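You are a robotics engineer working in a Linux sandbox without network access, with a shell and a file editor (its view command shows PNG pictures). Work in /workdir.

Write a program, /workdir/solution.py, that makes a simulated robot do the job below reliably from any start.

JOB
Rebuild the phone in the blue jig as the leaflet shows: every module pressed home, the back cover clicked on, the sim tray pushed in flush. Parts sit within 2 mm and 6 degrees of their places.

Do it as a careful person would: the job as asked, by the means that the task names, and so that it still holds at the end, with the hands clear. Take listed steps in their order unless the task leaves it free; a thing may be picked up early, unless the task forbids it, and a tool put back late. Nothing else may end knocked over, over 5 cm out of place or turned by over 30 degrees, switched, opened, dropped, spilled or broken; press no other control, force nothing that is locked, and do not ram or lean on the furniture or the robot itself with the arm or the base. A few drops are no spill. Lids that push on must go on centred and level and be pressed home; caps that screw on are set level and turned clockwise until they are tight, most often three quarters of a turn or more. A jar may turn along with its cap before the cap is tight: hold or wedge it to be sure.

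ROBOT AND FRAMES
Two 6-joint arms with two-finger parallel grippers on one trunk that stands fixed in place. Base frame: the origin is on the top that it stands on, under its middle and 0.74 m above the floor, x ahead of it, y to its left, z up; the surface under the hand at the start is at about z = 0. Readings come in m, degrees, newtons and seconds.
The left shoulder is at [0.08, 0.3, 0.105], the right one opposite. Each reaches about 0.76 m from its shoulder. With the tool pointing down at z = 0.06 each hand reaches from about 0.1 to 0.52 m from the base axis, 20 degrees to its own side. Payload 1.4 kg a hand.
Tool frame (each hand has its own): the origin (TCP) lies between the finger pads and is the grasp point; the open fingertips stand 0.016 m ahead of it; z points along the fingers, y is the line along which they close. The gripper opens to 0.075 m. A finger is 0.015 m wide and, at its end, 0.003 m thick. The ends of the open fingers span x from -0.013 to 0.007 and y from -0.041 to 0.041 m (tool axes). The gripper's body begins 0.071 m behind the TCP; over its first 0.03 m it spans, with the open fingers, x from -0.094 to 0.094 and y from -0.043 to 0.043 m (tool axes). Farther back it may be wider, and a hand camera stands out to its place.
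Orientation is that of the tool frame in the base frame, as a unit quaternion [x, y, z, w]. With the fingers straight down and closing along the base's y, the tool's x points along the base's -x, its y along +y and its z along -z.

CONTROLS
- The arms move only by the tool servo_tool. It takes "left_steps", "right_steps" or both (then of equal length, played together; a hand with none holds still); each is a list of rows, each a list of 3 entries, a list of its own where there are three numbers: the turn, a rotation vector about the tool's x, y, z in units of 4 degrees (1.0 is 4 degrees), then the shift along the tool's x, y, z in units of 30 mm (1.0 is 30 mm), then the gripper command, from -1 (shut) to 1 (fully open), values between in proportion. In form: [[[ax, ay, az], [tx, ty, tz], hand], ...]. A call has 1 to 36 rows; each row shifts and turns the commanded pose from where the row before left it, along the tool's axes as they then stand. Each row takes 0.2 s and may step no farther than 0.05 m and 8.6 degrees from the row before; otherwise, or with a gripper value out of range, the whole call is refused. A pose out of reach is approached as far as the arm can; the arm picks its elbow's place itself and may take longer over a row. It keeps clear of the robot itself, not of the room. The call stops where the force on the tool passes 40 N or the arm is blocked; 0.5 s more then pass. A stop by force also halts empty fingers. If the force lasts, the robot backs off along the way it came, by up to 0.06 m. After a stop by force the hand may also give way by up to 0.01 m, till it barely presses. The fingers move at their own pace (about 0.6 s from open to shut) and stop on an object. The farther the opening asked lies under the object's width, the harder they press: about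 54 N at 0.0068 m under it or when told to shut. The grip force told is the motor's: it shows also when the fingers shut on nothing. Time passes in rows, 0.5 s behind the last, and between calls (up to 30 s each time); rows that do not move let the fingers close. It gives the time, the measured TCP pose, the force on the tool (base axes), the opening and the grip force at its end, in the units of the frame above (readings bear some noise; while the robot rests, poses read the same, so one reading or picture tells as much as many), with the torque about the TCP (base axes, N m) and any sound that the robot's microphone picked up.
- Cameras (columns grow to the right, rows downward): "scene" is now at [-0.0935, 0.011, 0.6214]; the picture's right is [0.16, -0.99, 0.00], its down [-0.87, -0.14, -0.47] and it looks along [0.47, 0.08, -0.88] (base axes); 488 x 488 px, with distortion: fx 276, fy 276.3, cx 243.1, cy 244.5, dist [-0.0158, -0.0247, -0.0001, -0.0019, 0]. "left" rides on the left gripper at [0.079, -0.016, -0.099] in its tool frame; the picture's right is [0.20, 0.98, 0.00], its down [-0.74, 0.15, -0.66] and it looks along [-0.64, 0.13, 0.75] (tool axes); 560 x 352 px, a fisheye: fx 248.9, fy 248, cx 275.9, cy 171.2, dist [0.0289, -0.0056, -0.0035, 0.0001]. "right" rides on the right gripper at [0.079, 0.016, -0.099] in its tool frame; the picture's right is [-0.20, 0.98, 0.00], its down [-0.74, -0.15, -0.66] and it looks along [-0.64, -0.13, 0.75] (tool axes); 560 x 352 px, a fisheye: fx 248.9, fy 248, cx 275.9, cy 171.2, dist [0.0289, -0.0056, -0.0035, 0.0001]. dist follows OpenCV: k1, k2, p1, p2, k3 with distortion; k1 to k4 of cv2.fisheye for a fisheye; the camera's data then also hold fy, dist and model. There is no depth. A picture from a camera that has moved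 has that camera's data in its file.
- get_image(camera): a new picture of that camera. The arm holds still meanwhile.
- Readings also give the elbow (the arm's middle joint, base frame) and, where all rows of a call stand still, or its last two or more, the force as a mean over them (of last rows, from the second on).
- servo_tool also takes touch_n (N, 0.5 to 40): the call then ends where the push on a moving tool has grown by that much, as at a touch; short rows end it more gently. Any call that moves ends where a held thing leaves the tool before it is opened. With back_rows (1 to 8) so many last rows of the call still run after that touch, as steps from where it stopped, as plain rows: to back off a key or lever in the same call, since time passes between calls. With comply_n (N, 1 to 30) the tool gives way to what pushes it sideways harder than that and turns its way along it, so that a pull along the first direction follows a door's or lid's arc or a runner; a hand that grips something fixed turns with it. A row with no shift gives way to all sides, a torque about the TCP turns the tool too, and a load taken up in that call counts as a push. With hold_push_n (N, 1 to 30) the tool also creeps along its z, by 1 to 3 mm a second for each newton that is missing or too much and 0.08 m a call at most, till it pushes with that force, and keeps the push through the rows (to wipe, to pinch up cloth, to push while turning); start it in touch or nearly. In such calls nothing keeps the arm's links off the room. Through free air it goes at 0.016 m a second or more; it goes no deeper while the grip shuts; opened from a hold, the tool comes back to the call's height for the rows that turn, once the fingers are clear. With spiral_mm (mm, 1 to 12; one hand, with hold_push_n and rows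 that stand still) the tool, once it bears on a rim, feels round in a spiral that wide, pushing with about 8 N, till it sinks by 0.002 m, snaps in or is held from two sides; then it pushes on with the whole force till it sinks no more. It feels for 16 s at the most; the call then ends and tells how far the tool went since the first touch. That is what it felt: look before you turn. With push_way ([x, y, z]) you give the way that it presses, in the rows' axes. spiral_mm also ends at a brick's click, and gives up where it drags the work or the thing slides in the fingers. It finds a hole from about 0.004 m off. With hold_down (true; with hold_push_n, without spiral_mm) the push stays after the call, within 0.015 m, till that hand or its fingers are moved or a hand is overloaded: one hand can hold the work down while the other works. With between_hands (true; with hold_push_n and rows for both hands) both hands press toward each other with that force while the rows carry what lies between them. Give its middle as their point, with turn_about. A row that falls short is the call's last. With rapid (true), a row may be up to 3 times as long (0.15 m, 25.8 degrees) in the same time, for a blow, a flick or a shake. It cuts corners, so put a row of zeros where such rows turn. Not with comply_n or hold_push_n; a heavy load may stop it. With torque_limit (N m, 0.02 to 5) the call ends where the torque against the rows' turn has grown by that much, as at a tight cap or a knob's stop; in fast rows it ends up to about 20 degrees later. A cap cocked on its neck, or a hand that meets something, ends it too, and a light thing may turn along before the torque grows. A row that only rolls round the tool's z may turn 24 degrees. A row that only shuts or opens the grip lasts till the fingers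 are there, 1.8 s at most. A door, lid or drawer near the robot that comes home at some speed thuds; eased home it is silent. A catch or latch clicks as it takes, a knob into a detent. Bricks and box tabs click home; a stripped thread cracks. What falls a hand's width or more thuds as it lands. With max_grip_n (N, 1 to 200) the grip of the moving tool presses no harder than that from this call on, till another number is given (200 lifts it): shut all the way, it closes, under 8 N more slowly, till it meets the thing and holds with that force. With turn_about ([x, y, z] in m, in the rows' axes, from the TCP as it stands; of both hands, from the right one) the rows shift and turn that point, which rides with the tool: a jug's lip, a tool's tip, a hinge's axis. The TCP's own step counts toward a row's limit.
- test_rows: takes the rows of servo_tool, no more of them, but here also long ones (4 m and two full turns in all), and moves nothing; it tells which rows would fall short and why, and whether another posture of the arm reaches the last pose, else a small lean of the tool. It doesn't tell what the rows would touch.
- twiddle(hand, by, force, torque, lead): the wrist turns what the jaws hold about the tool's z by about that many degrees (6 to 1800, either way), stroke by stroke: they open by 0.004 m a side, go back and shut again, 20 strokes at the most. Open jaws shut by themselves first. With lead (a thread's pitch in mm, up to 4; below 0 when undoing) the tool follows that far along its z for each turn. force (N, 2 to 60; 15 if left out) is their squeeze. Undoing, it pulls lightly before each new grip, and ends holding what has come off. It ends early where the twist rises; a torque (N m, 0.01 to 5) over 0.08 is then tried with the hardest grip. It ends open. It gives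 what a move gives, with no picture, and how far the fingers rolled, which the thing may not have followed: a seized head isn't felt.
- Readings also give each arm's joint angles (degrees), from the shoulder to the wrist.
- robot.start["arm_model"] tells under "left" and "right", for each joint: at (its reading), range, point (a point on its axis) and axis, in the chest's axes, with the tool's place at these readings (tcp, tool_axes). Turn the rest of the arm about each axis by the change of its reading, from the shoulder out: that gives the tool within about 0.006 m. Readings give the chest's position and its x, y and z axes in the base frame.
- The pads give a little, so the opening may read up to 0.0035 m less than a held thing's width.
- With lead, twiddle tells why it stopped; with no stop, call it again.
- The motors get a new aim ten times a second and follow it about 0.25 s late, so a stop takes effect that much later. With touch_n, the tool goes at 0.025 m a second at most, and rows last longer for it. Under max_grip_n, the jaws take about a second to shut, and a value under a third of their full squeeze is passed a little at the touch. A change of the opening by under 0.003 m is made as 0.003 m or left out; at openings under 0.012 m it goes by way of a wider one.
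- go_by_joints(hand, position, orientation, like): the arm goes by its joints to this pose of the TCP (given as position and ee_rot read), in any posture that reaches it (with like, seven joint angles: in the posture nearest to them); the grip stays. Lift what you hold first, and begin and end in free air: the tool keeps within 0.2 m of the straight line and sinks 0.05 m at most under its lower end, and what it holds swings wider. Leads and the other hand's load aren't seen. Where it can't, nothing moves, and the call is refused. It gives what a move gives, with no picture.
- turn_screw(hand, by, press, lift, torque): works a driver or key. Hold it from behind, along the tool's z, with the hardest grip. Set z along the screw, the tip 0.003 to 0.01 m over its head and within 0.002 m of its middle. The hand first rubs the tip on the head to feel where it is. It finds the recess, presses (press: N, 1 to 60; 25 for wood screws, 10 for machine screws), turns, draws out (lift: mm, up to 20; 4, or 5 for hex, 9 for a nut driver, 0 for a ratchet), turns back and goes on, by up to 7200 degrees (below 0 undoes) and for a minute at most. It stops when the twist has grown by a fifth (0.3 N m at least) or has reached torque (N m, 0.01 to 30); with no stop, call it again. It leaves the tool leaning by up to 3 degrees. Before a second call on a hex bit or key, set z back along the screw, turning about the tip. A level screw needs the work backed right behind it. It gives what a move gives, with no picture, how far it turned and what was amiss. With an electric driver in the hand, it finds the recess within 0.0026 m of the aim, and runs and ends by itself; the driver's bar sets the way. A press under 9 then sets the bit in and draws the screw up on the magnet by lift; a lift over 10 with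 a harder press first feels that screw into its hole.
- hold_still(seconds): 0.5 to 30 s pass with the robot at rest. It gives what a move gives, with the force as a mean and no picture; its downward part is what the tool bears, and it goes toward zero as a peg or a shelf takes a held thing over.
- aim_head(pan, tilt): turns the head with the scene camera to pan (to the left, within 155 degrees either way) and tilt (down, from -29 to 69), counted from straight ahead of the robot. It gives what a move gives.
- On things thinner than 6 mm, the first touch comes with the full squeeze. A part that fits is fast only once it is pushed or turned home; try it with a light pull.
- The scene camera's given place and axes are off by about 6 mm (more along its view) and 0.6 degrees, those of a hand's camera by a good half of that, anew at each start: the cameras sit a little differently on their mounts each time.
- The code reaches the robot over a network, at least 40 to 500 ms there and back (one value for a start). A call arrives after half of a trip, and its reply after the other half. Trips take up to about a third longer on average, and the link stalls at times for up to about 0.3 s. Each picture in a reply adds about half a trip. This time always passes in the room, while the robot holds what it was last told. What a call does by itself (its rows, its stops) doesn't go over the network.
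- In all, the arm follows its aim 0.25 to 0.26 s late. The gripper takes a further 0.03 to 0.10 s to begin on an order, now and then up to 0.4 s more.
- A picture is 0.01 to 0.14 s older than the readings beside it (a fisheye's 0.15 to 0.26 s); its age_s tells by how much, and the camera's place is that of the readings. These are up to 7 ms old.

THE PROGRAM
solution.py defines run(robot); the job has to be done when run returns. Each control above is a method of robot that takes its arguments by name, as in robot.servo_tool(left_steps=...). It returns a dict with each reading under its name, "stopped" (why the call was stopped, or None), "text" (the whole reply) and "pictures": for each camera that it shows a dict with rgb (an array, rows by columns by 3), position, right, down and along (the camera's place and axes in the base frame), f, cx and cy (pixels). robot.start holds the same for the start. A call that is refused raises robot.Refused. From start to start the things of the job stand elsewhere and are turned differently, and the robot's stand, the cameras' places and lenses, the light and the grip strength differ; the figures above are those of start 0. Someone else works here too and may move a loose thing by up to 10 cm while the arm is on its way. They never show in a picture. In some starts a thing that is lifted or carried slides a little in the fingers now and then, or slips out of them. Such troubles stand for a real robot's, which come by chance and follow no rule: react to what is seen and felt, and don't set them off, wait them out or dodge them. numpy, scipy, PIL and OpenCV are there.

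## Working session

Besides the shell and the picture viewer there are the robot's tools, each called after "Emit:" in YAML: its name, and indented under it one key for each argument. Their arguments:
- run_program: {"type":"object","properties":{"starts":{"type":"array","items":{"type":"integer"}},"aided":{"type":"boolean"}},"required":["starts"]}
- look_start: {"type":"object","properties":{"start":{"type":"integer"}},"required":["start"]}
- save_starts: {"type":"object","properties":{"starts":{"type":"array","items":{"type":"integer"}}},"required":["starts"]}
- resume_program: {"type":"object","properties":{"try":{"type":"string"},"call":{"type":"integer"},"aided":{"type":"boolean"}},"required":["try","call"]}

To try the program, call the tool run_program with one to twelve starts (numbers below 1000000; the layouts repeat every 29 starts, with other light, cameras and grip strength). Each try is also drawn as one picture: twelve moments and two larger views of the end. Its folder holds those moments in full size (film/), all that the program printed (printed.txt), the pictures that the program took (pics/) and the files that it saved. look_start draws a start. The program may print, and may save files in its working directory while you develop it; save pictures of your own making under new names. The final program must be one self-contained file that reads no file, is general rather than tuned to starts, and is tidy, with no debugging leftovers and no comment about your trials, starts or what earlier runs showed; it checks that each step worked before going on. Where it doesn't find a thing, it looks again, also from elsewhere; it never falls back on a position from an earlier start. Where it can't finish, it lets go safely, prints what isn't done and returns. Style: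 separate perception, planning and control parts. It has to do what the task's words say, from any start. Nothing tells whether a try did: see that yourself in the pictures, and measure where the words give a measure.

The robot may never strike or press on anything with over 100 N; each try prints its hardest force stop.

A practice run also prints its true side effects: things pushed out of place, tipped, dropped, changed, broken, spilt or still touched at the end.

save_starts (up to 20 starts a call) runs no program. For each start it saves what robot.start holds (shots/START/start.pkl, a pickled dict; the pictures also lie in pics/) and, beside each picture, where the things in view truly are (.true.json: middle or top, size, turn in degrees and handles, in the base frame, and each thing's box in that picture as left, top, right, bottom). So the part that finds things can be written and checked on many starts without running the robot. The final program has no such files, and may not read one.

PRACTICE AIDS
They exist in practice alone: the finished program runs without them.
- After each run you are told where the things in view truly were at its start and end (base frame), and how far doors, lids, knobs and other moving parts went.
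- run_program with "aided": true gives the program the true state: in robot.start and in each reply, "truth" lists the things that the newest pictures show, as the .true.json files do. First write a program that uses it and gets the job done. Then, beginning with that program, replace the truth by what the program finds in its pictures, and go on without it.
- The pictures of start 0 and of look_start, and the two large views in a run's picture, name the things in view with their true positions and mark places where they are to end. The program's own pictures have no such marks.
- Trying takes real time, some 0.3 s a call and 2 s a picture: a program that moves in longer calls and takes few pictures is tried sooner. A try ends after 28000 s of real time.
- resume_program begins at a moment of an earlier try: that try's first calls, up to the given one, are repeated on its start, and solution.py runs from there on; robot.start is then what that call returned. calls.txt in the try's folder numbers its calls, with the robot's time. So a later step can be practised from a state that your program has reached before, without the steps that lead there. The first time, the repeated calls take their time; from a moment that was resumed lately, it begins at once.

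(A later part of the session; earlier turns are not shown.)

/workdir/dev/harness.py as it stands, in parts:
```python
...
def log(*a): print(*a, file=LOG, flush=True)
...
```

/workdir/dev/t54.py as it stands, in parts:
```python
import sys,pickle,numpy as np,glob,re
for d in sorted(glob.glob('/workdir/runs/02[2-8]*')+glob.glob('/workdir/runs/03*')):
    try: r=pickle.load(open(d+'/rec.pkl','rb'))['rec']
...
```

```bash
cd /workdir && sed -i "s#glob.glob('/workdir/runs/02\[2-8\]\*')+glob.glob('/workdir/runs/03\*')#glob.glob('/workdir/runs/'+sys.argv[1]+'*')#" dev/t54.py && python dev/t54.py 03 | cut -c1-190
```

```text
030_start59 330 lay_in loudspeaker wall dyaw 2.0 tilt 0 [(35, 31)] right rows 2  F=[0.9, -0.7, 0.2] op=11.4 gf=19.8 
030_start59 476 lay_in back cover dyaw 4.0 tilt 0 [(36, 33)] left rows 2  F=[-0.3, 1.5, -0.5] op=59.2 gf=13.6 
030_start62 406 lay_in loudspeaker wall dyaw -3.0 tilt 0 [(35, 31)] right rows 2  F=[-1.2, 0.5, 0.5] op=11.0 gf=23.6 
030_start64 309 lay_in loudspeaker wall dyaw 6.0 tilt 0 [(36, 31)] right rows 2  F=[0.0, 0.0, 0.1] op=11.0 gf=19.9 
030_start65 338 lay_in loudspeaker wall dyaw -5.0 tilt 0 [(35, 30)] right rows 2  F=[3.5, 4.4, 0.7] op=11.2 gf=16.8 
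030_start65 534 push_flush sim tray dyaw 0.0 tilt 2 [(25, 27)] left rows 6  F=[-4.5, -0.8, -1.9] op=0.0 gf=7.7 
030_start65 535 push_flush sim tray dyaw 0.0 tilt 0 [(27, 25)] left rows 5  F=[0.4, 0.0, 0.4] op=0.0 gf=7.6 
031_start60 347 lay_in loudspeaker wall dyaw -7.0 tilt 0 [(31, 31)] right rows 2  F=[-0.2, -0.7, -0.2] op=11.2 gf=19.3 
031_start60 349 lay_in loudspeaker wall dyaw 2.0 tilt 0 [(31, 31)] right rows 2  F=[1.1, 0.0, -0.7] op=11.2 gf=19.3 
031_start69 623 push_flush sim tray dyaw 0.0 tilt 2 [(25, 26)] left rows 6  F=[-5.3, 0.0, -4.5] op=0.0 gf=7.4 
031_start69 624 push_flush sim tray dyaw 0.0 tilt 0 [(26, 25)] left rows 5  F=[-0.1, 0.0, -0.7] op=0.0 gf=6.7 
031_start74 363 lay_in loudspeaker wall dyaw 7.0 tilt 0 [(32, 31)] right rows 2  F=[0.7, 2.0, -0.6] op=11.1 gf=21.9 
031_start74 477 lay_in back cover dyaw 3.0 tilt 0 [(35, 35)] left rows 2  F=[-2.1, 1.3, -0.2] op=59.1 gf=14.7 
031_start74 482 lay_in back cover dyaw 0.0 tilt 16 [(36, 33)] left rows 2  F=[1.2, -0.8, 1.1] op=59.1 gf=14.4 
031_start77 346 lay_in loudspeaker wall dyaw 5.0 tilt 90 [(35, 31)] right rows 2  F=[-0.1, -1.1, 0.3] op=11.1 gf=18.6 
/032_start1 88 pick loudspeaker right dyaw 8.0 tilt 0 [(36, 30)] right rows 2  F=[-4.9, -3.8, -1.7] op=11.0 gf=19.5 
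/032_start3 103 pick loudspeaker right dyaw -3.0 tilt 0 [(36, 31)] right rows 3  F=[-0.2, -0.6, 0.8] op=11.2 gf=19.1 
/032_start3 156 pick back cover dyaw -4.0 tilt 0 [(39, 33)] left rows 2  F=[-2.5, 4.2, -0.8] op=59.4 gf=11.5 
/032_start3 158 pick back cover dyaw -6.0 tilt 0 [(38, 34)] left rows 2  F=[-1.8, 3.3, 0.5] op=59.4 gf=12.0 
/032_start3 166 pick back cover dyaw 3.0 tilt 0 [(38, 33)] left rows 2  F=[1.6, -1.0, 0.7] op=59.4 gf=11.9 
/032_start3 168 pick back cover dyaw -2.0 tilt 0 [(38, 33)] left rows 3  F=[1.0, -0.3, 4.0] op=59.4 gf=12.2 
/032_start3 172 pick back cover dyaw -3.0 tilt 13 [(35, 33)] left rows 2  F=[2.6, -2.6, 3.1] op=59.4 gf=12.1 
/032_start6 85 pick loudspeaker right dyaw 4.0 tilt 0 [(34, 30)] right rows 2  F=[0.8, 0.7, 0.2] op=11.0 gf=21.6 
/032_start6 101 pick loudspeaker right dyaw -2.0 tilt 0 [(35, 30)] right rows 2  F=[0.1, 0.3, 1.2] op=11.0 gf=21.8 
/032_start6 107 pick loudspeaker right dyaw 5.0 tilt 13 [(33, 29)] right rows 2  F=[-0.6, -2.0, 0.8] op=11.0 gf=21.4 
/032_start7 186 pick back cover dyaw 6.0 tilt 0 [(40, 34)] left rows 2  F=[0.6, 1.2, 0.9] op=59.6 gf=13.8 
/032_start7 192 pick back cover dyaw 3.0 tilt 0 [(40, 33)] left rows 3  F=[-0.4, 0.1, 0.9] op=59.6 gf=13.4 
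/032_start7 200 pick back cover dyaw -5.0 tilt 0 [(41, 33)] left rows 3  F=[-0.3, 0.4, 0.0] op=59.6 gf=13.5 
/032_start7 210 pick back cover dyaw 3.0 tilt 0 [(38, 33)] left rows 2  F=[1.2, 0.2, -0.1] op=59.6 gf=13.6 
36_start103 489 lay_in back cover dyaw -11.0 tilt 12 [(35, 35)] right rows 2  F=[-0.9, -1.8, -0.4] op=59.2 gf=14.3 
036_start94 720 push_flush sim tray dyaw 0.0 tilt 2 [(25, 27)] left rows 6  F=[-3.2, -2.2, -1.3] op=0.0 gf=8.1 
036_start94 721 push_flush sim tray dyaw 0.0 tilt 0 [(27, 25)] left rows 5  F=[-0.1, 1.0, 0.4] op=0.0 gf=7.9 
```

```bash
cd /workdir && cat > dev/t70.py <<'E'
import sys,glob,re,numpy as np
for d in sorted(glob.glob('/workdir/runs/'+sys.argv[1]+'*')):
    out=[]; cur=None
    for l in open(d+'/log.txt'):
        m=re.match(r'== @\d+ press (\w+) ?(\w*) (left|right)?',l)
        if m: cur=m.group(1)[:4]+('' if not m.group(3) else '' ); side=(m.group(3) or m.group(2))[:1].upper()
        if l.startswith('touch'): t=float(re.findall(r'-?\d+\.?\d*',l)[2])
        if l.startswith('after'): out.append('%s%s %4.1f/%4.1f'%(side,cur,t,float(re.findall(r'-?\d+\.?\d*',l)[2])))
    print(d[-3:],' '.join(out))
E
python dev/t70.py 036
```

```text
103 Rport  1.6/ 0.3 Lmain  1.2/-0.0 Lradi  1.9/ 0.6 Lshie  1.8/ 0.7 Learp  0.6/ 0.7 Lsmal  1.4/ 0.3 Llarg  1.6/ 0.5 Rloud  1.1/-0.1 Rvibr -0.1/-0.6 Lbatt  0.4/ 0.1 Rlink  0.8/-0.3 Rback  0.8/-0.4
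104 Rport  1.2/ 0.6 Lmain  0.3/-0.8 Lradi  1.3/-0.0 Lshie  1.1/-0.0 Learp -0.5/-0.5 Lsmal  0.5/-0.7 Llarg  1.2/ 0.2 Rloud  0.2/-0.9 Lvibr -1.0/-1.1 Lbatt -0.3/-0.3 Llink  1.1/ 0.2 Lback -0.8/-2.1
t87 Rport  1.4/ 0.3 Lmain  1.0/ 0.1 Lradi  1.0/ 0.0 Lshie  1.3/ 0.2 Learp -0.1/-0.3 Lsmal  0.9/-0.2 Llarg  1.1/ 0.2 Rloud  1.3/ 0.5 Rvibr -0.4/-0.4 Rbatt -0.2/-0.1 Rlink  1.3/ 0.5 Lback  0.7/-0.4
t88 Rport  1.6/ 0.0 Lmain  0.6/-0.3 Lradi  1.1/ 0.0 Lshie  1.5/ 0.4 Learp  0.8/ 0.7 Lsmal  0.3/-0.7 Llarg  0.9/ 0.0 Rloud  1.2/ 0.1 Rvibr -0.2/-0.2 Rbatt  0.2/-0.0 Rlink  0.9/ 0.1 Lback  0.5/-0.9
t89 Rport  1.2/ 0.3 Lmain  0.4/-0.7 Lradi  1.6/ 0.7 Lshie  0.9/ 0.1 Learp  0.2/ 0.0 Lsmal  0.6/-0.5 Llarg  1.1/-0.1 Rloud  1.1/-0.2 Rvibr -1.0/-0.4 Rbatt -0.2/-0.2 Rlink  1.2/ 0.2 Rback  0.8/ 0.1
t90 Rport  0.9/ 0.1 Lmain  0.1/-0.9 Lradi  1.2/-0.3 Lshie  0.8/-0.1 Learp -0.7/-0.7 Lsmal  0.4/-0.7 Llarg  0.9/-0.1 Rloud  0.3/-0.5 Rvibr -0.9/-0.8 Rbatt -0.4/-0.8 Rlink  1.4/-0.0 Lback -0.8/-1.9
t92 Rport  1.5/ 0.4 Lmain  1.0/-0.2 Lradi  1.6/ 0.6 Lshie  1.9/ 0.6 Learp  0.4/ 0.3 Lsmal  1.3/ 0.1 Llarg  1.1/ 0.0 Rloud  0.9/-0.1 Rvibr -0.4/-0.2 Rbatt -0.0/-0.3 Rlink  1.9/ 0.6 Lback  1.1/-0.0
t93 Rport  1.3/ 0.2 Lmain  0.7/-0.6 Lradi  1.3/ 0.2 Lshie  1.0/ 0.1 Learp -0.2/ 0.1 Lsmal  1.1/-0.3 Llarg  1.8/ 0.4 Rloud  1.1/-0.1 Rvibr  0.5/ 0.5 Rbatt  0.4/ 0.7 Rlink  0.8/-0.3 Lback -0.2/-0.8
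t94 Rport  2.1/ 0.9 Lmain  0.9/-0.4 Lradi  1.4/ 0.6 Lshie  0.8/-0.2 Learp -0.7/-0.6 Lsmal  0.9/-0.4 Llarg  1.4/-0.1 Rloud  1.7/ 1.0 Rvibr  1.4/ 2.5 Rvibr  1.4/ 1.1 Mvibr  1.4/ 1.7 Mvibr  1.4/ 1.9 Mvibr  1.4/ 1.7 Lvibr -0.1/-0.2 Lbatt -0.3/-0.2 Llink  1.7/ 0.8 Lback -0.5/-1.7
t95 Rport  1.1/-0.1 Lmain  0.3/-0.6 Lradi  1.1/-0.1 Lshie  1.2/-0.1 Learp -0.0/-0.3 Lsmal  0.8/-0.3 Llarg  0.9/ 0.0 Rloud  0.7/-0.4 Rvibr -0.7/-0.2 Rbatt -0.4/ 0.1 Rlink  0.9/-0.3 Lback -0.3/-1.3
t96 Rport  1.6/ 0.1 Lmain  0.8/-0.2 Lradi  1.5/ 0.4 Lshie  1.4/ 0.4 Learp  0.2/ 0.2 Lsmal  0.9/ 0.0 Llarg  1.0/ 0.1 Rloud  1.0/ 0.1 Rvibr  0.0/-0.3 Rbatt  1.5/ 0.3 Rlink  1.5/ 0.1 Lback  0.3/-0.7
t97 Rport  1.6/ 0.7 Lmain  0.5/-0.4 Lmain  0.5/-0.7 Lmain  0.5/-0.9 Lradi  1.2/-0.0 Lshie  1.3/ 0.2 Learp -0.3/-0.1 Lsmal  1.0/-0.0 Llarg  1.2/ 0.0 Rloud  1.6/ 0.7 Rvibr  0.4/ 0.3 Rbatt  0.9/ 0.9 Rlink  1.4/ 0.2 Lback  0.2/-0.5
```

```bash
cd /workdir && cat src/c_vision.py
```

```text
# ----------------------------------------------------------------------------
# Perception: cameras, drawing of models, and fitting them to pictures.
# ----------------------------------------------------------------------------

class Lens:
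    """Projection of one camera, with a table of rays, several to a pixel."""

    FINE = 2

    def __init__(self, picture):
        self.focal = np.array([picture["f"], picture["fy"]], float)
        self.centre = np.array([picture["cx"], picture["cy"]], float)
        self.dist = np.array(picture["dist"], float)
        self.model = picture["model"]
        self.fisheye = self.model == "fisheye"
        self.height, self.width = picture["rgb"].shape[:2]
        n = self.FINE
        row, column = np.mgrid[:self.height * n, :self.width * n]
        fine = np.stack([column + (row % n + 0.5) / n, row + (n - 0.5 - column % n) / n], -1) / n - 0.5
        self.fine_rays = np.ascontiguousarray(np.moveaxis(self.rays(fine), -1, 0), np.float32)
        self.pixel_rays = self.rays(np.stack(np.mgrid[:self.height, :self.width][::-1], -1))
        self.usable = self.pixel_rays[..., 2] > np.cos(np.radians(60))

    def reduced(self, scale):
        """The same lens with pixels that are so many times larger."""
        (f, fy), (cx, cy) = self.focal / scale, (self.centre + 0.5) / scale - 0.5
        return Lens({"f": f, "fy": fy, "cx": cx, "cy": cy, "dist": self.dist, "model": self.model,
                     "rgb": np.empty((self.height // scale, self.width // scale))})

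    def _bend(self, flat):
        """Distorted image coordinates of ideal ones."""
        r2 = (flat ** 2).sum(-1, keepdims=True)
        if self.fisheye:
            return flat * (1 + r2 * np.polyval(self.dist[::-1], r2))
        k1, k2, p1, p2, k3 = self.dist
        x, y = flat[..., :1], flat[..., 1:]
        skew = np.concatenate([2 * p1 * x * y + p2 * (r2 + 2 * x * x),
                               2 * p2 * x * y + p1 * (r2 + 2 * y * y)], -1)
        return flat * (1 + r2 * np.polyval([k3, k2, k1], r2)) + skew

    def project(self, points):
        """Pixels of points given in the camera's axes."""
        if self.fisheye:
            off_axis = np.maximum(np.linalg.norm(points[..., :2], axis=-1, keepdims=True), 1e-9)
            flat = points[..., :2] / off_axis * np.minimum(np.arctan2(off_axis, points[..., 2:]), 1.6)
        else:
            flat = np.clip(points[..., :2] / np.maximum(points[..., 2:], 1e-3), -1.1, 1.1)
        return self._bend(flat) * self.focal + self.centre

    def shows(self, points):
        """The share of some points, given in the camera's axes, that is in the usable picture."""
        pixels = self.project(points).round().astype(int)
        pixels = pixels[((pixels >= 0) & (pixels < (self.width, self.height))).all(1)]
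        return self.usable[pixels[:, 1], pixels[:, 0]].sum() / len(points)

    def rays(self, pixels):
        """Unit directions of pixels, in the camera's axes."""
        bent = (np.asarray(pixels, float) - self.centre) / self.focal
        flat = bent.copy()
        for _ in range(6):
            flat += bent - self._bend(flat)
        size = np.maximum(np.linalg.norm(flat, axis=-1, keepdims=True), 1e-9)
        angle = size if self.fisheye else np.arctan(size)
        return np.concatenate([flat / size * np.sin(angle), np.cos(angle)], -1)


@dataclass
class Body:
    """A model in a camera's view. `freedom` is how far it may be off (shift and
    turn in its own axes, about `pivot`); None holds it. A `mask` only hides."""
    solids: list
    pose: np.ndarray
    freedom: tuple = None
    pivot: tuple = (0, 0, 0)
    mask: bool = False
    covariance: np.ndarray = None
    match: float = 0.0
    evidence: float = 0.0
    pixels: int = 0


def window_of(lens, bodies, margin):
    """The part of the picture that holds these bodies, as a pair of slices."""
    pixels = np.vstack([lens.project(carry(body.pose, solid.cage))
                        for body in bodies for solid in body.solids])
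    size = (lens.width, lens.height)
    low = np.clip(pixels.min(0) - margin, 0, size).astype(int)
    high = np.clip(pixels.max(0) + margin + 1, 0, size).astype(int)
    return slice(low[1], high[1]), slice(low[0], high[0])


class Drawing:
    """Bodies ray-cast into a window. Faces of a body that have one colour and
    one direction form a patch; patch 0 is the background. Up is the first body's z unless it is given."""

    def __init__(self, lens, bodies, window, up=None):
        n = lens.FINE
        rows, columns = window
        rays = lens.fine_rays[:, rows.start * n:rows.stop * n, columns.start * n:columns.stop * n]
        self.shape = rows.stop - rows.start, columns.stop - columns.start
        self.fine = n
        self.nearness = np.zeros(rays.shape[1:], np.float32)
        self.patch = np.zeros(rays.shape[1:], np.int32)
        patches = {(-1, "table", True): 0}
        corner = np.array([columns.start, rows.start])
        for index, body in enumerate(bodies):
            eye, sky = inverse(body.pose)[:3, 3], (bodies[0].pose[:3, 2] if up is None else up) @ body.pose[:3, :3]
            cages = lens.project(carry(body.pose, np.vstack([solid.cage for solid in body.solids])))
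            starts = np.cumsum([0] + [len(solid.cage) for solid in body.solids[:-1]])
            lows = np.maximum((np.minimum.reduceat(cages, starts) - corner - 1) * n, 0).astype(int)
            highs = np.maximum((np.maximum.reduceat(cages, starts) - corner + 2) * n, 0).astype(int)
            for solid, low, high in zip(body.solids, lows, highs):
                area = slice(low[1], high[1]), slice(low[0], high[0])
                gap = solid.offsets - solid.normals @ eye
                front = gap < 0
                if self.patch[area].size == 0 or not front.any():
                    continue
                slopes = solid.normals @ body.pose[:3, :3].T / np.where(abs(gap) < 1e-6, 1e-6, gap)[:, None]
                local = rays[(slice(None),) + area]
                entries = np.tensordot(slopes[front].astype(np.float32), local, 1)
                exits = np.tensordot(slopes[~front].astype(np.float32), local, 1)
                enter, leave, present = entries.min(0), exits.max(0), self.nearness[area]
                if solid.floor is None:
                    hit = enter > np.maximum(leave, present)
                    normals, face, depth = solid.normals[front], entries[:, hit].argmin(0), enter
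                else:
                    hit = (enter > present) & (leave < present)
                    normals, face, depth = -solid.normals[~front], exits[:, hit].argmax(0), leave
                keys = [(index, solid.floor if solid.floor and normal[2] > 0.99 else solid.colour, normal @ sky > 0.42,
                         *np.round(normal * 1.2).astype(int).tolist()) for normal in normals]
                present[hit] = depth[hit]
                self.patch[area][hit] = np.array([patches.setdefault(key, len(patches)) for key in keys])[face]
        self.keys = list(patches)
        self.owner = np.array([key[0] for key in patches])
        self.colours = np.array([np.multiply(COLOURS[key[1]], 1.0 if key[2] else 0.6) for key in patches])

    def coarse(self, fine_map):
        return cv2.resize(fine_map.astype(np.float32), self.shape[::-1], interpolation=cv2.INTER_AREA)

    def paint(self, colours=None):
        return self.coarse((self.colours if colours is None else colours).astype(np.float32)[self.patch])

    def share(self, indices):
        """How much of each pixel shows one of these bodies."""
        return self.coarse(np.isin(self.owner, indices)[self.patch])

    def cover(self):
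        """Sparse matrix: how much of each pixel shows each patch."""
        height, width = self.shape
        n = self.fine
        patches = self.patch.reshape(height, n, width, n).transpose(0, 2, 1, 3).ravel()
        matrix = sparse.csr_matrix((np.full(patches.size, 1 / n ** 2), patches,
                                    np.arange(0, patches.size + 1, n * n)), (height * width, len(self.owner)))
        matrix.sum_duplicates()
        return matrix

    def foremost(self, reach):
        """Nearness and body of the nearest surface within reach of each pixel."""
        nearness = self.nearness[::self.fine, ::self.fine]
        owner = self.owner[self.patch[::self.fine, ::self.fine]]
        code = np.floor(nearness * 1e7) * 32 + owner + 1
        code = cv2.dilate(code, np.ones((2 * reach + 1,) * 2, np.uint8))
        return code // 32 / 1e7, (code % 32).astype(int) - 1


def soften(image, sigma):
    return cv2.GaussianBlur(image, (0, 0), sigma, borderType=cv2.BORDER_REPLICATE)


def grow(mask, reach):
    return cv2.dilate(mask.astype(np.uint8), np.ones((2 * reach + 1,) * 2, np.uint8)) > 0


def image_flow(lens, body, points):
    """Pixels that points of a body move per mm of its shift and degree of its turn."""
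    pivot = body.pose @ pose(body.pivot)
    axes, lever = pivot[:3, :3].T, points - pivot[:3, 3]
    motions = [np.broadcast_to(axis, points.shape) for axis in axes]
    motions += [np.radians(np.cross(axis, lever)) for axis in axes]
    here = lens.project(points)
    return np.stack([(lens.project(points + 0.01 * motion) - here) / 0.01 for motion in motions], -1)


def visible_area(lens, drawing, bodies, window, reach):
    hidden = drawing.share([i for i, body in enumerate(bodies) if body.mask]) > 0
    return lens.usable[window] & ~grow(hidden, reach)


def texture(image, scale, reach=3.0):
    """Local contrasts of brightness and hue, at a reduced size."""
    logarithm = np.log(image + 20)
    grey = logarithm.mean(-1, keepdims=True)
    mixed = (0.6 * grey + 1.6 * (logarithm - grey)).astype(np.float32)
    if scale > 1:
        height, width = mixed.shape[0] // scale, mixed.shape[1] // scale
        mixed = cv2.resize(mixed[:height * scale, :width * scale], (width, height), interpolation=cv2.INTER_AREA)
    return soften(mixed, 0.6) - soften(mixed, reach)


def align_body(lens, image, bodies, body, reach, scale):
    """Rough alignment from up to `reach` pixels off: small tiles of the drawing are
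    matched all around their places, and the pose that suits most of them is taken."""
    half, radius = 5, int(np.ceil(reach / scale))
    window = window_of(lens, [body], (half + 2) * scale)
    window = tuple(slice(part.start // scale * scale, part.stop // scale * scale) for part in window)
    if min(part.stop - part.start for part in window) < (2 * half + 2) * scale:
        return 0.0
    drawing = Drawing(lens, [other for other in bodies if not other.mask], window)
    index = [other is body for other in bodies if not other.mask].index(True)
    drawn = texture(drawing.paint(), scale)
    border = radius + half
    seen = cv2.copyMakeBorder(texture(image, scale), *[border] * 4, cv2.BORDER_CONSTANT)
    nearness, owner = (layer[scale // 2::scale, scale // 2::scale] for layer in drawing.foremost(2 * scale))
    clear = visible_area(lens, Drawing(lens, bodies, window), bodies, window, 3 * scale)
    strength = np.linalg.norm(np.stack(np.gradient(drawn, axis=(0, 1)), -1), axis=(2, 3))
    strength *= (owner == index) & clear[scale // 2::scale, scale // 2::scale]
    spots = np.argwhere(strength[half:-half, half:-half] > 0.04) + half
    if len(spots) < 12:
        return 0.0
    spots = spots[np.random.default_rng(0).permutation(len(spots))[:160]]
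    origin = np.array([window[0].start, window[1].start]) // scale
    scores = []
    for row, column in spots:
        tile = drawn[row - half:row + half + 1, column - half:column + half + 1]
        top, left = origin + (row, column)
        area = seen[top:top + 2 * border + 1, left:left + 2 * border + 1]
        power = cv2.boxFilter((area ** 2).sum(-1), -1, tile.shape[:2], normalize=False)[half:-half, half:-half]
        own = (tile ** 2).sum()
        scores.append(cv2.matchTemplate(area, tile, cv2.TM_CCORR) / np.sqrt(own * (power + 0.15 * own)))
    scores = np.array(scores).reshape(len(spots), -1)
    liking = np.exp(9 * (scores - 0.5)) + 0.3
    shifts = np.stack(np.mgrid[-radius:radius + 1, -radius:radius + 1][::-1], -1).reshape(-1, 2).astype(float)
    pixels = (spots + origin)[:, ::-1] * scale + (scale - 1) / 2
    flow = image_flow(lens, body, lens.rays(pixels) / nearness[tuple(spots.T)][:, None]) / scale
    stiffness = np.diag(1 / np.square(body.freedom))
    gain = np.linalg.solve(np.einsum("pia,pib->ab", flow, flow) / len(spots) + 0.02 * stiffness, flow.mean(0).T)
    votes = soften(np.log(liking).mean(0).reshape(2 * radius + 1, -1), 1.2).ravel()
    step = gain @ shifts[np.argmax(votes - 0.01 * np.einsum("si,ai,ab,bj,sj->s", shifts, gain, stiffness, gain, shifts))]
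    for width in (4, 3, 3, 2, 2, 2, 1.4, 1.4, 1.4, 1, 1, 1, 1):
        apart = shifts - (flow @ step)[:, None]
        belief = liking * np.exp(-(apart ** 2).sum(-1) / (2 * width ** 2))
        belief /= belief.sum(1, keepdims=True) + 1e-9
        mean = np.einsum("ps,psi->pi", belief, apart)
        scatter = (apart * belief[..., None]).transpose(0, 2, 1) @ apart - mean[:, :, None] * mean[:, None]
        values, vectors = np.linalg.eigh(np.eye(2) - scatter / width ** 2)
        firmness = vectors * values.clip(0.25, 1)[:, None] @ vectors.transpose(0, 2, 1)
        trust = 0.2 / width ** 2
        information = trust * np.einsum("pia,pij,pjb->ab", flow, firmness, flow) + stiffness
        step = step + np.linalg.solve(information, trust * np.einsum("pia,pi->a", flow, mean) - stiffness @ step)
    body.pose = body.pose @ pose(body.pivot) @ pose(step[:3], step[3:]) @ inverse(pose(body.pivot))
    return float((belief * scores).sum(1).mean())


class Comparison:
    """A drawing set against the picture. The patches' colours, a slowly changing
    light and the sharpness are fitted first, so that only the geometry is left to differ."""

    BLUR = 0.7
    LIGHT_REACH = 5.0
    COLOUR_TRUST = 0.6

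    def __init__(self, lens, image, bodies, window):
        self.drawing = drawing = Drawing(lens, bodies, window)
        self.seen = image[window]
        prior = soften(drawing.paint(), self.BLUR)
        seams = (cv2.morphologyEx(drawing.patch.astype(np.float32), cv2.MORPH_GRADIENT, np.ones((3, 3), np.uint8)) > 0)
        self.valid = visible_area(lens, drawing, bodies, window, 3) & grow(drawing.coarse(seams) > 0, 2)
        model = self._fit_colours(prior)
        self.slope = np.stack(np.gradient(model, axis=(1, 0)), -1)
        crispness = model - soften(model, 0.9)
        amount = ((self.seen - model) * crispness)[self.valid].sum() / ((crispness[self.valid] ** 2).sum() + 1)
        self.model = model + np.clip(amount, -1.0, 1.0) * crispness
        self.error = self.seen - self.model
        contrast = cv2.dilate(np.linalg.norm(self.slope, axis=(2, 3)), np.ones((3, 3), np.uint8))
        self.weight = self.valid / (50 + (0.2 * contrast) ** 2 + soften((self.error ** 2).sum(-1), 0.8))

    def _fit_colours(self, prior):
        drawing, used = self.drawing, self.valid.ravel()
        gain = (self.seen[self.valid].sum(0) + 1) / (prior[self.valid].sum(0) + 1)
        expected = drawing.colours * gain
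        taps = cv2.getGaussianKernel(5, self.BLUR).ravel()
        height, width = drawing.shape
        down, across = (sparse.diags(taps, np.arange(-2, 3), (size, size)) for size in drawing.shape)
        cover = (sparse.kron(down, sparse.eye(width), "csr")[used] @
                 (sparse.kron(sparse.eye(height), across, "csr") @ drawing.cover()))
        cover = sparse.diags(1 / np.asarray(cover.sum(1)).ravel()) @ cover
        normal = (cover.T @ cover).toarray() + self.COLOUR_TRUST * np.eye(len(expected))
        weight = self.valid[..., None].astype(np.float32)
        brightness = soften(self.seen * weight, self.LIGHT_REACH) + 0.5
        self.light = np.ones_like(prior)
        for _ in range(3):
            target = (self.seen / self.light)[self.valid]
            self.colours = np.linalg.solve(normal, cover.T @ target + self.COLOUR_TRUST * expected).clip(1)
            model = soften(drawing.paint(self.colours), self.BLUR)
            self.light = brightness / (soften(model * weight, self.LIGHT_REACH) + 0.5)
        return model * self.light


def fit_bodies(lens, image, bodies, rounds=4, focus=None):
    """Fine alignment: move the free bodies until their drawing agrees with the picture."""
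    free = [(i, body, body.pose.copy()) for i, body in enumerate(bodies) if body.freedom is not None]
    for _ in range(rounds):
        window = window_of(lens, focus or [body for _, body, _ in free], 5)
        if min(part.stop - part.start for part in window) < 8:
            return
        state = Comparison(lens, image, bodies, window)
        nearness, owner = state.drawing.foremost(3)
        seen_slope = np.stack(np.gradient(state.seen, axis=(1, 0)), -1)
        largest = 0.0
        for index, body, start in free:
            mine = (owner == index) & state.valid
            flow = image_flow(lens, body, lens.pixel_rays[window][mine] / nearness[mine, None])
            change = -(state.slope[mine] @ flow)
            weighted = change * state.weight[mine, None, None] / 4
            information = np.einsum("pca,pcb->ab", weighted, change)
            pull = np.einsum("pca,pc->a", weighted, state.error[mine])
            stiffness = 1 / np.square(body.freedom)
            pivot = body.pose @ pose(body.pivot)
            offset = twist_of(inverse(start @ pose(body.pivot)) @ pivot)
            covariance = np.linalg.inv(information + np.diag(stiffness))
            step = covariance @ (1.3 * pull - stiffness * offset)
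            body.pose = pivot @ pose(step[:3], step[3:]) @ inverse(pose(body.pivot))
            body.covariance = covariance
            body.pixels = int(mine.sum())
            body.match = float((seen_slope[mine] * state.slope[mine]).sum() /
                               (np.linalg.norm(seen_slope[mine]) * np.linalg.norm(state.slope[mine]) + 1e-9))
            largest = max(largest, np.sqrt(np.square(flow @ step).sum() / max(body.pixels, 1)))
        if largest < 0.04:
            return


def weigh_evidence(lens, image, bodies, body):
    """How much better the picture agrees with the models' own colours with this body than without."""
    window = window_of(lens, [body], 8)
    if min(part.stop - part.start for part in window) < 8:
        return 0.0
    drawings = [Drawing(lens, group, window) for group in (bodies, [other for other in bodies if other is not body])]
    area = grow(drawings[0].share([[other is body for other in bodies].index(True)]) > 0.5, 2)
    area &= visible_area(lens, drawings[0], bodies, window, 1)
    if area.sum() < 40:
        return 0.0
    seen, *drawn = (texture(picture, 1, 4.0)[area].ravel()
                    for picture in [image[window]] + [soften(drawing.paint(), 0.7) for drawing in drawings])
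    present, absent = (seen @ one / (np.linalg.norm(seen) * np.linalg.norm(one) + 1e-9) for one in drawn)
    return float(present - max(absent, 0))


def weigh_markings(lens, image, bodies):
    """Whether the markings inside the last body's outline show in the picture: above zero
    if they do, below if they do not, and zero if the model has none on this side."""
    window = window_of(lens, bodies[-1:], 3)
    drawing = Drawing(lens, bodies, window)
    inside = np.float32(~grow(drawing.share([len(bodies) - 1]) < 0.9, 2) & visible_area(lens, drawing, bodies, window, 2))[..., None]
    seen, drawn = ((layer - soften(layer * inside, 2.5) / (soften(inside, 2.5)[..., None] + 1e-6)) * inside
                   for layer in (np.log(soften(picture, 0.6) + 20) for picture in (image[window], drawing.paint())))
    strength = (drawn ** 2).sum()
    agreement = (seen * drawn).sum() / (np.sqrt((seen ** 2).sum() * strength) + 1e-9)
    return (agreement - 0.3) * strength / (strength + 0.1)


def measure(lens, image, bodies, subject):
    """Fit one body among others to a picture. Returns whether it is there."""
    if max(subject.freedom[:2]) > 2:
        align_body(lens, image, bodies, subject, 7, 1)
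    fit_bodies(lens, image, bodies, 6)
    subject.evidence = weigh_evidence(lens, image, bodies, subject)
    return subject.match > 0.45 and subject.evidence > 0.1
```

```bash
cd /workdir && cat src/e_estimate.py; cat dev/t30.py; cat dev/core.py; sed -n 1,200p src/d_search.py | grep -n "^def \|^class \|    def "
```

```text
# ----------------------------------------------------------------------------
# Perception: where the arms and the fixtures truly are.
# ----------------------------------------------------------------------------

class Chain:
    """The joints of one arm, as the robot describes them. Works on stacks of angles."""

    ELBOW_UP = (0, 20, 95, 65, 90, 0)

    def __init__(self, model, chest):
        self.used = np.linalg.norm(model["axis"], axis=1) > 0.5
        self.at, self.limits = (np.array(model[key], float)[self.used] for key in ("at", "range"))
        self.points = (np.array(model["point"])[self.used] + chest) * 1000
        self.axes = np.array(model["axis"])[self.used]
        self.axes /= np.linalg.norm(self.axes, axis=1, keepdims=True)
        self.screws = np.zeros((6, 4, 4))
        self.screws[:, :3, :3] = np.cross(np.eye(3), self.axes[:, None])
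        self.screws[:, :3, 3] = np.cross(self.points, self.axes)
        self.tool = np.eye(4)
        self.tool[:3, :3] = Rotation.from_matrix(np.transpose(model["tool_axes"])).as_matrix()
        self.tool[:3, 3] = np.add(model["tcp"], chest) * 1000
        self.roll_centre = pose(carry(inverse(self.tool), self.points[5]) * (1, 1, 0))

    def links(self, angles):
        frames = [np.broadcast_to(np.eye(4), np.shape(angles)[:-1] + (4, 4))]
        for screw, turn in zip(self.screws, np.moveaxis(np.radians(angles - self.at), -1, 0)[..., None, None]):
            frames.append(frames[-1] @ (np.eye(4) + np.sin(turn) * screw + (1 - np.cos(turn)) * (screw @ screw)))
        return frames

    def forward(self, angles):
        return self.links(angles)[-1] @ self.tool

    def solve(self, goals, seed=None):
        """Angles that put the tool at the goals, limits aside; nan where there are none."""
        shape, goals = np.shape(goals)[:-2], np.reshape(goals, (-1, 4, 4))
        angles = np.zeros((len(goals), 6)) + (self.ELBOW_UP if seed is None else seed)
        if seed is None:
            reach = goals[:, :3, 3] - self.points[0]
            angles[:, 0] = self.axes[0, 2] * np.degrees(np.arctan2(reach[:, 1], reach[:, 0]))
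            left = turn_of(np.linalg.inv(self.forward(angles)) @ goals)
            angles[:, 5] = left @ self.tool[:3, :3].T @ self.axes[5]
        for _ in range(20):
            frames = self.links(angles)
            tool = frames[-1] @ self.tool
            error = np.c_[goals[:, :3, 3] - tool[:, :3, 3], turn_of(goals @ np.linalg.inv(tool))]
            if abs(error).max() < 1e-4:
                break
            columns = []
            for frame, point, axis in zip(frames, self.points, self.axes):
                axis, lever = frame[:, :3, :3] @ axis, tool[:, :3, 3] - (frame @ [*point, 1])[:, :3]
                columns.append(np.c_[np.radians(np.cross(axis, lever)), axis])
            slope = np.stack(columns, 1)
            step = np.linalg.solve(slope @ slope.transpose(0, 2, 1) + 1e-4 * np.eye(6), slope @ error[..., None])[..., 0]
            angles += step / np.maximum(abs(step).max(1, keepdims=True) / 25, 1)
        angles[abs(error).max(1) > 0.05] = np.nan
        return wrap(angles).reshape(shape + (6,))

    def room(self, angles):
        """Degrees to the nearest joint limit."""
        return np.nan_to_num(np.minimum(angles - self.limits[:, 0], self.limits[:, 1] - angles).min(-1), nan=-180)


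class Estimate:
    """Kalman filter over the arms' errors and the fixtures' places. An arm has joint
    offsets, a shifted foot, a shifted tip, and play that changes with each move."""

    ARM_DOUBT = np.r_[[1.5] * 3, [2.5] * 3, 3, 3, 3, 0.8, 0.8, 0.3, 1.5, 1.5, 1.5, 0.4, 0.4, 0.4]
    PLAY = np.array([0.5, 0.5, 0.3, 0.18, 0.18, 0.18])
    MOST_SURPRISE = 8.0

    def __init__(self, chains):
        self.chains = chains
        things = [*FIXTURES, *(part.name for part in LEAFLET_ORDER)]
        sizes = {**dict.fromkeys(chains, 24), **dict.fromkeys(things, 4)}
        ends = np.cumsum(list(sizes.values()))
        self.slots = {name: np.arange(end - size, end) for (name, size), end in zip(sizes.items(), ends)}
        self.state = np.zeros(ends[-1])
        self.covariance = np.diag(np.r_[np.tile(np.r_[self.ARM_DOUBT, self.PLAY], len(chains)), np.ones(4 * len(things))] ** 2)

    def put(self, fixture, place, doubt=10.0):
        """Start anew with a fixture at a place that is known to some mm."""
        slot = self.slots[fixture]
        self.state[slot] = place[0, 3], place[1, 3], 0, yaw_of(place)
        self.covariance[slot] = self.covariance[:, slot] = 0
        self.covariance[slot, slot] = np.square([doubt, doubt, 0.3, 2.5])

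    def place(self, fixture, state=None):
        return flat_pose(*(self.state if state is None else state)[self.slots[fixture]])

    def _errors(self, side, state=None):
        offsets, foot, tip, play = (self.state if state is None else state)[self.slots[side]].reshape(4, 6)
        base = pose(self.chains[side].points[0])
        return offsets, base @ pose(foot[:3], foot[3:]) @ inverse(base), TIP_IN_TOOL @ pose(*(tip + play).reshape(2, 3))

    def tip(self, side, angles, state=None):
        """True pose of the fingertips at these joint readings."""
        offsets, foot, tip = self._errors(side, state)
        return foot @ self.chains[side].forward(angles + offsets) @ tip

    def angles(self, side, tips):
        """Joint readings at which the fingertips truly are at these poses."""
        offsets, foot, tip = self._errors(side)
        return self.chains[side].solve(inverse(foot) @ np.asarray(tips) @ inverse(tip)) - offsets

    def stir(self, side, distance):
        """A move of this length renews the play, the more the longer it is."""
        play, kept = self.slots[side][-6:], np.exp(-(distance / 40) ** 2)
        self.state[play] *= kept
        self.covariance[play] *= kept
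        self.covariance[:, play] *= kept
        self.covariance[play, play] += max(1 - kept ** 2, 0.5) * self.PLAY ** 2

    def _linearise(self, side, angles, fixture, seen):
        def misfit(state):
            return twist_of(inverse(self.tip(side, angles, state)) @ self.place(fixture, state) @ seen)
        error, slope = misfit(self.state), np.zeros((6, len(self.state)))
        for index in np.r_[self.slots[side], self.slots[fixture]]:
            slope[:, index] = (misfit(self.state + 0.01 * (np.arange(len(self.state)) == index)) - error) / 0.01
        return error, slope

    def doubt(self, side, angles, fixture):
        """Standard deviations of the tip's shift and turn relative to a fixture."""
        _, slope = self._linearise(side, angles, fixture, inverse(self.place(fixture)) @ self.tip(side, angles))
        return np.sqrt(np.diag(slope @ self.covariance @ slope.T))

    def observe(self, side, angles, fixture, seen, noise):
        """Take in the tip's pose in a fixture's frame, with its covariance in the tip's axes.
        A pose far from the expected one means that the fixture has moved."""
        error, slope = self._linearise(side, angles, fixture, seen)
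        surprise = np.sqrt(error @ np.linalg.solve(slope @ self.covariance @ slope.T + noise, error))
        self.surprise = surprise  # dev
        if surprise > self.MOST_SURPRISE:
            self.put(fixture, self.place(fixture))
        before = self.state.copy()
        for _ in range(2):
            error, slope = self._linearise(side, angles, fixture, seen)
            error += slope @ (before - self.state)
            gain = self.covariance @ slope.T @ np.linalg.inv(slope @ self.covariance @ slope.T + noise)
            self.state = before - gain @ error
        self.covariance -= gain @ slope @ self.covariance
        self.covariance = (self.covariance + self.covariance.T) / 2
import sys; sys.path.insert(0,'/workdir/dev')
from recs import *
out=[]
for a in sys.argv[1:]:
    run,n=a.split(':'); l=looks_of(run)[int(n)]
    S=FIXTURES.get(l['fixture'],[])+[s for k,w in l['parts'].items() if w['holder']==l['fixture'] for s in moved(PARTS[k].solids,w['pose'])]
    B=[Body(S,l['anchor'],(3,3,3,2,2,2)),Body(finger_solids(l['opening'],0.3)+PALM,l['mount'],mask=True)]
    fit_bodies(l['lens'],l['img'],B,4)
    w=window_of(l['lens'],B[:1],8); s=Comparison(l['lens'],l['img'],B,w); print(B[0].match)
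    out+=[((x.clip(0,255)/255)**0.8*255).astype(np.uint8)[::-1,::-1] for x in (s.seen,s.model)]
mont(out,2,'/workdir/pics/a.png',2.2)
import sys,os,glob,time
sys.path.insert(0,'/workdir/dev')
from view import *
import numpy as np
np.set_printoptions(suppress=True,linewidth=200,precision=2)
for f in sorted(glob.glob('/workdir/src/*.py')): exec(compile(open(f).read(),f,'exec'))
def campose(pic):
    T=np.eye(4); R=np.c_[pic['right'],pic['down'],pic['along']]
    T[:3,:3]=Rotation.from_matrix(R).as_matrix(); T[:3,3]=np.array(pic['position'])*1000
    return T
def ortho(lens,img,T,xr,yr,z,k=8):
    # T: cam<-body ; picture with +X up and +Y left
    X,Y=np.meshgrid(np.arange(xr[1],xr[0],-1/k),np.arange(yr[1],yr[0],-1/k),indexing='ij')
    uv=lens.project(carry(T,np.stack([X,Y,np.full_like(X,z)],-1))).astype(np.float32)
    return cv2.remap(img,uv[...,0],uv[...,1],cv2.INTER_CUBIC)
def grid(im,xr,yr,k,step=10,alpha=0.35):
    im=np.ascontiguousarray(np.clip(im,0,255).astype(np.uint8)); o=im.copy()
    for x in range(int(np.ceil(xr[0]/step))*step,int(xr[1])+1,step):
        r=int(round((xr[1]-x)*k)); cv2.line(o,(0,r),(im.shape[1],r),(255,255,0),1); cv2.putText(im,str(x),(2,r-2),0,0.45,(255,0,0),1)
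    for y in range(int(np.ceil(yr[0]/step))*step,int(yr[1])+1,step):
        c=int(round((yr[1]-y)*k)); cv2.line(o,(c,0),(c,im.shape[0]),(255,255,0),1); cv2.putText(im,str(y),(c+2,im.shape[0]-4),0,0.45,(255,0,0),1)
    return cv2.addWeighted(im,1-alpha,o,alpha,0)
LOGS=[]
def log(*a): LOGS.append(a)
3:def camera_pose(picture):
11:def top_view(lens, image, camera, area, height, cell):
20:def top_drawing(solids, cell):
30:def propose_places(lens, image, camera, solids, area, height, cell, count):
53:def tones(colours):
58:class Backdrop:
68:    def __init__(self, lens, image, bodies):
97:    def _density(apart, spread):
100:    def odds(self, colour, upward):
107:    def salience(self, solids):
110:    def spots(self, camera, part, area, count):
118:    def guesses(self, camera, part, spot):
152:    def spill(self, bodies):
```

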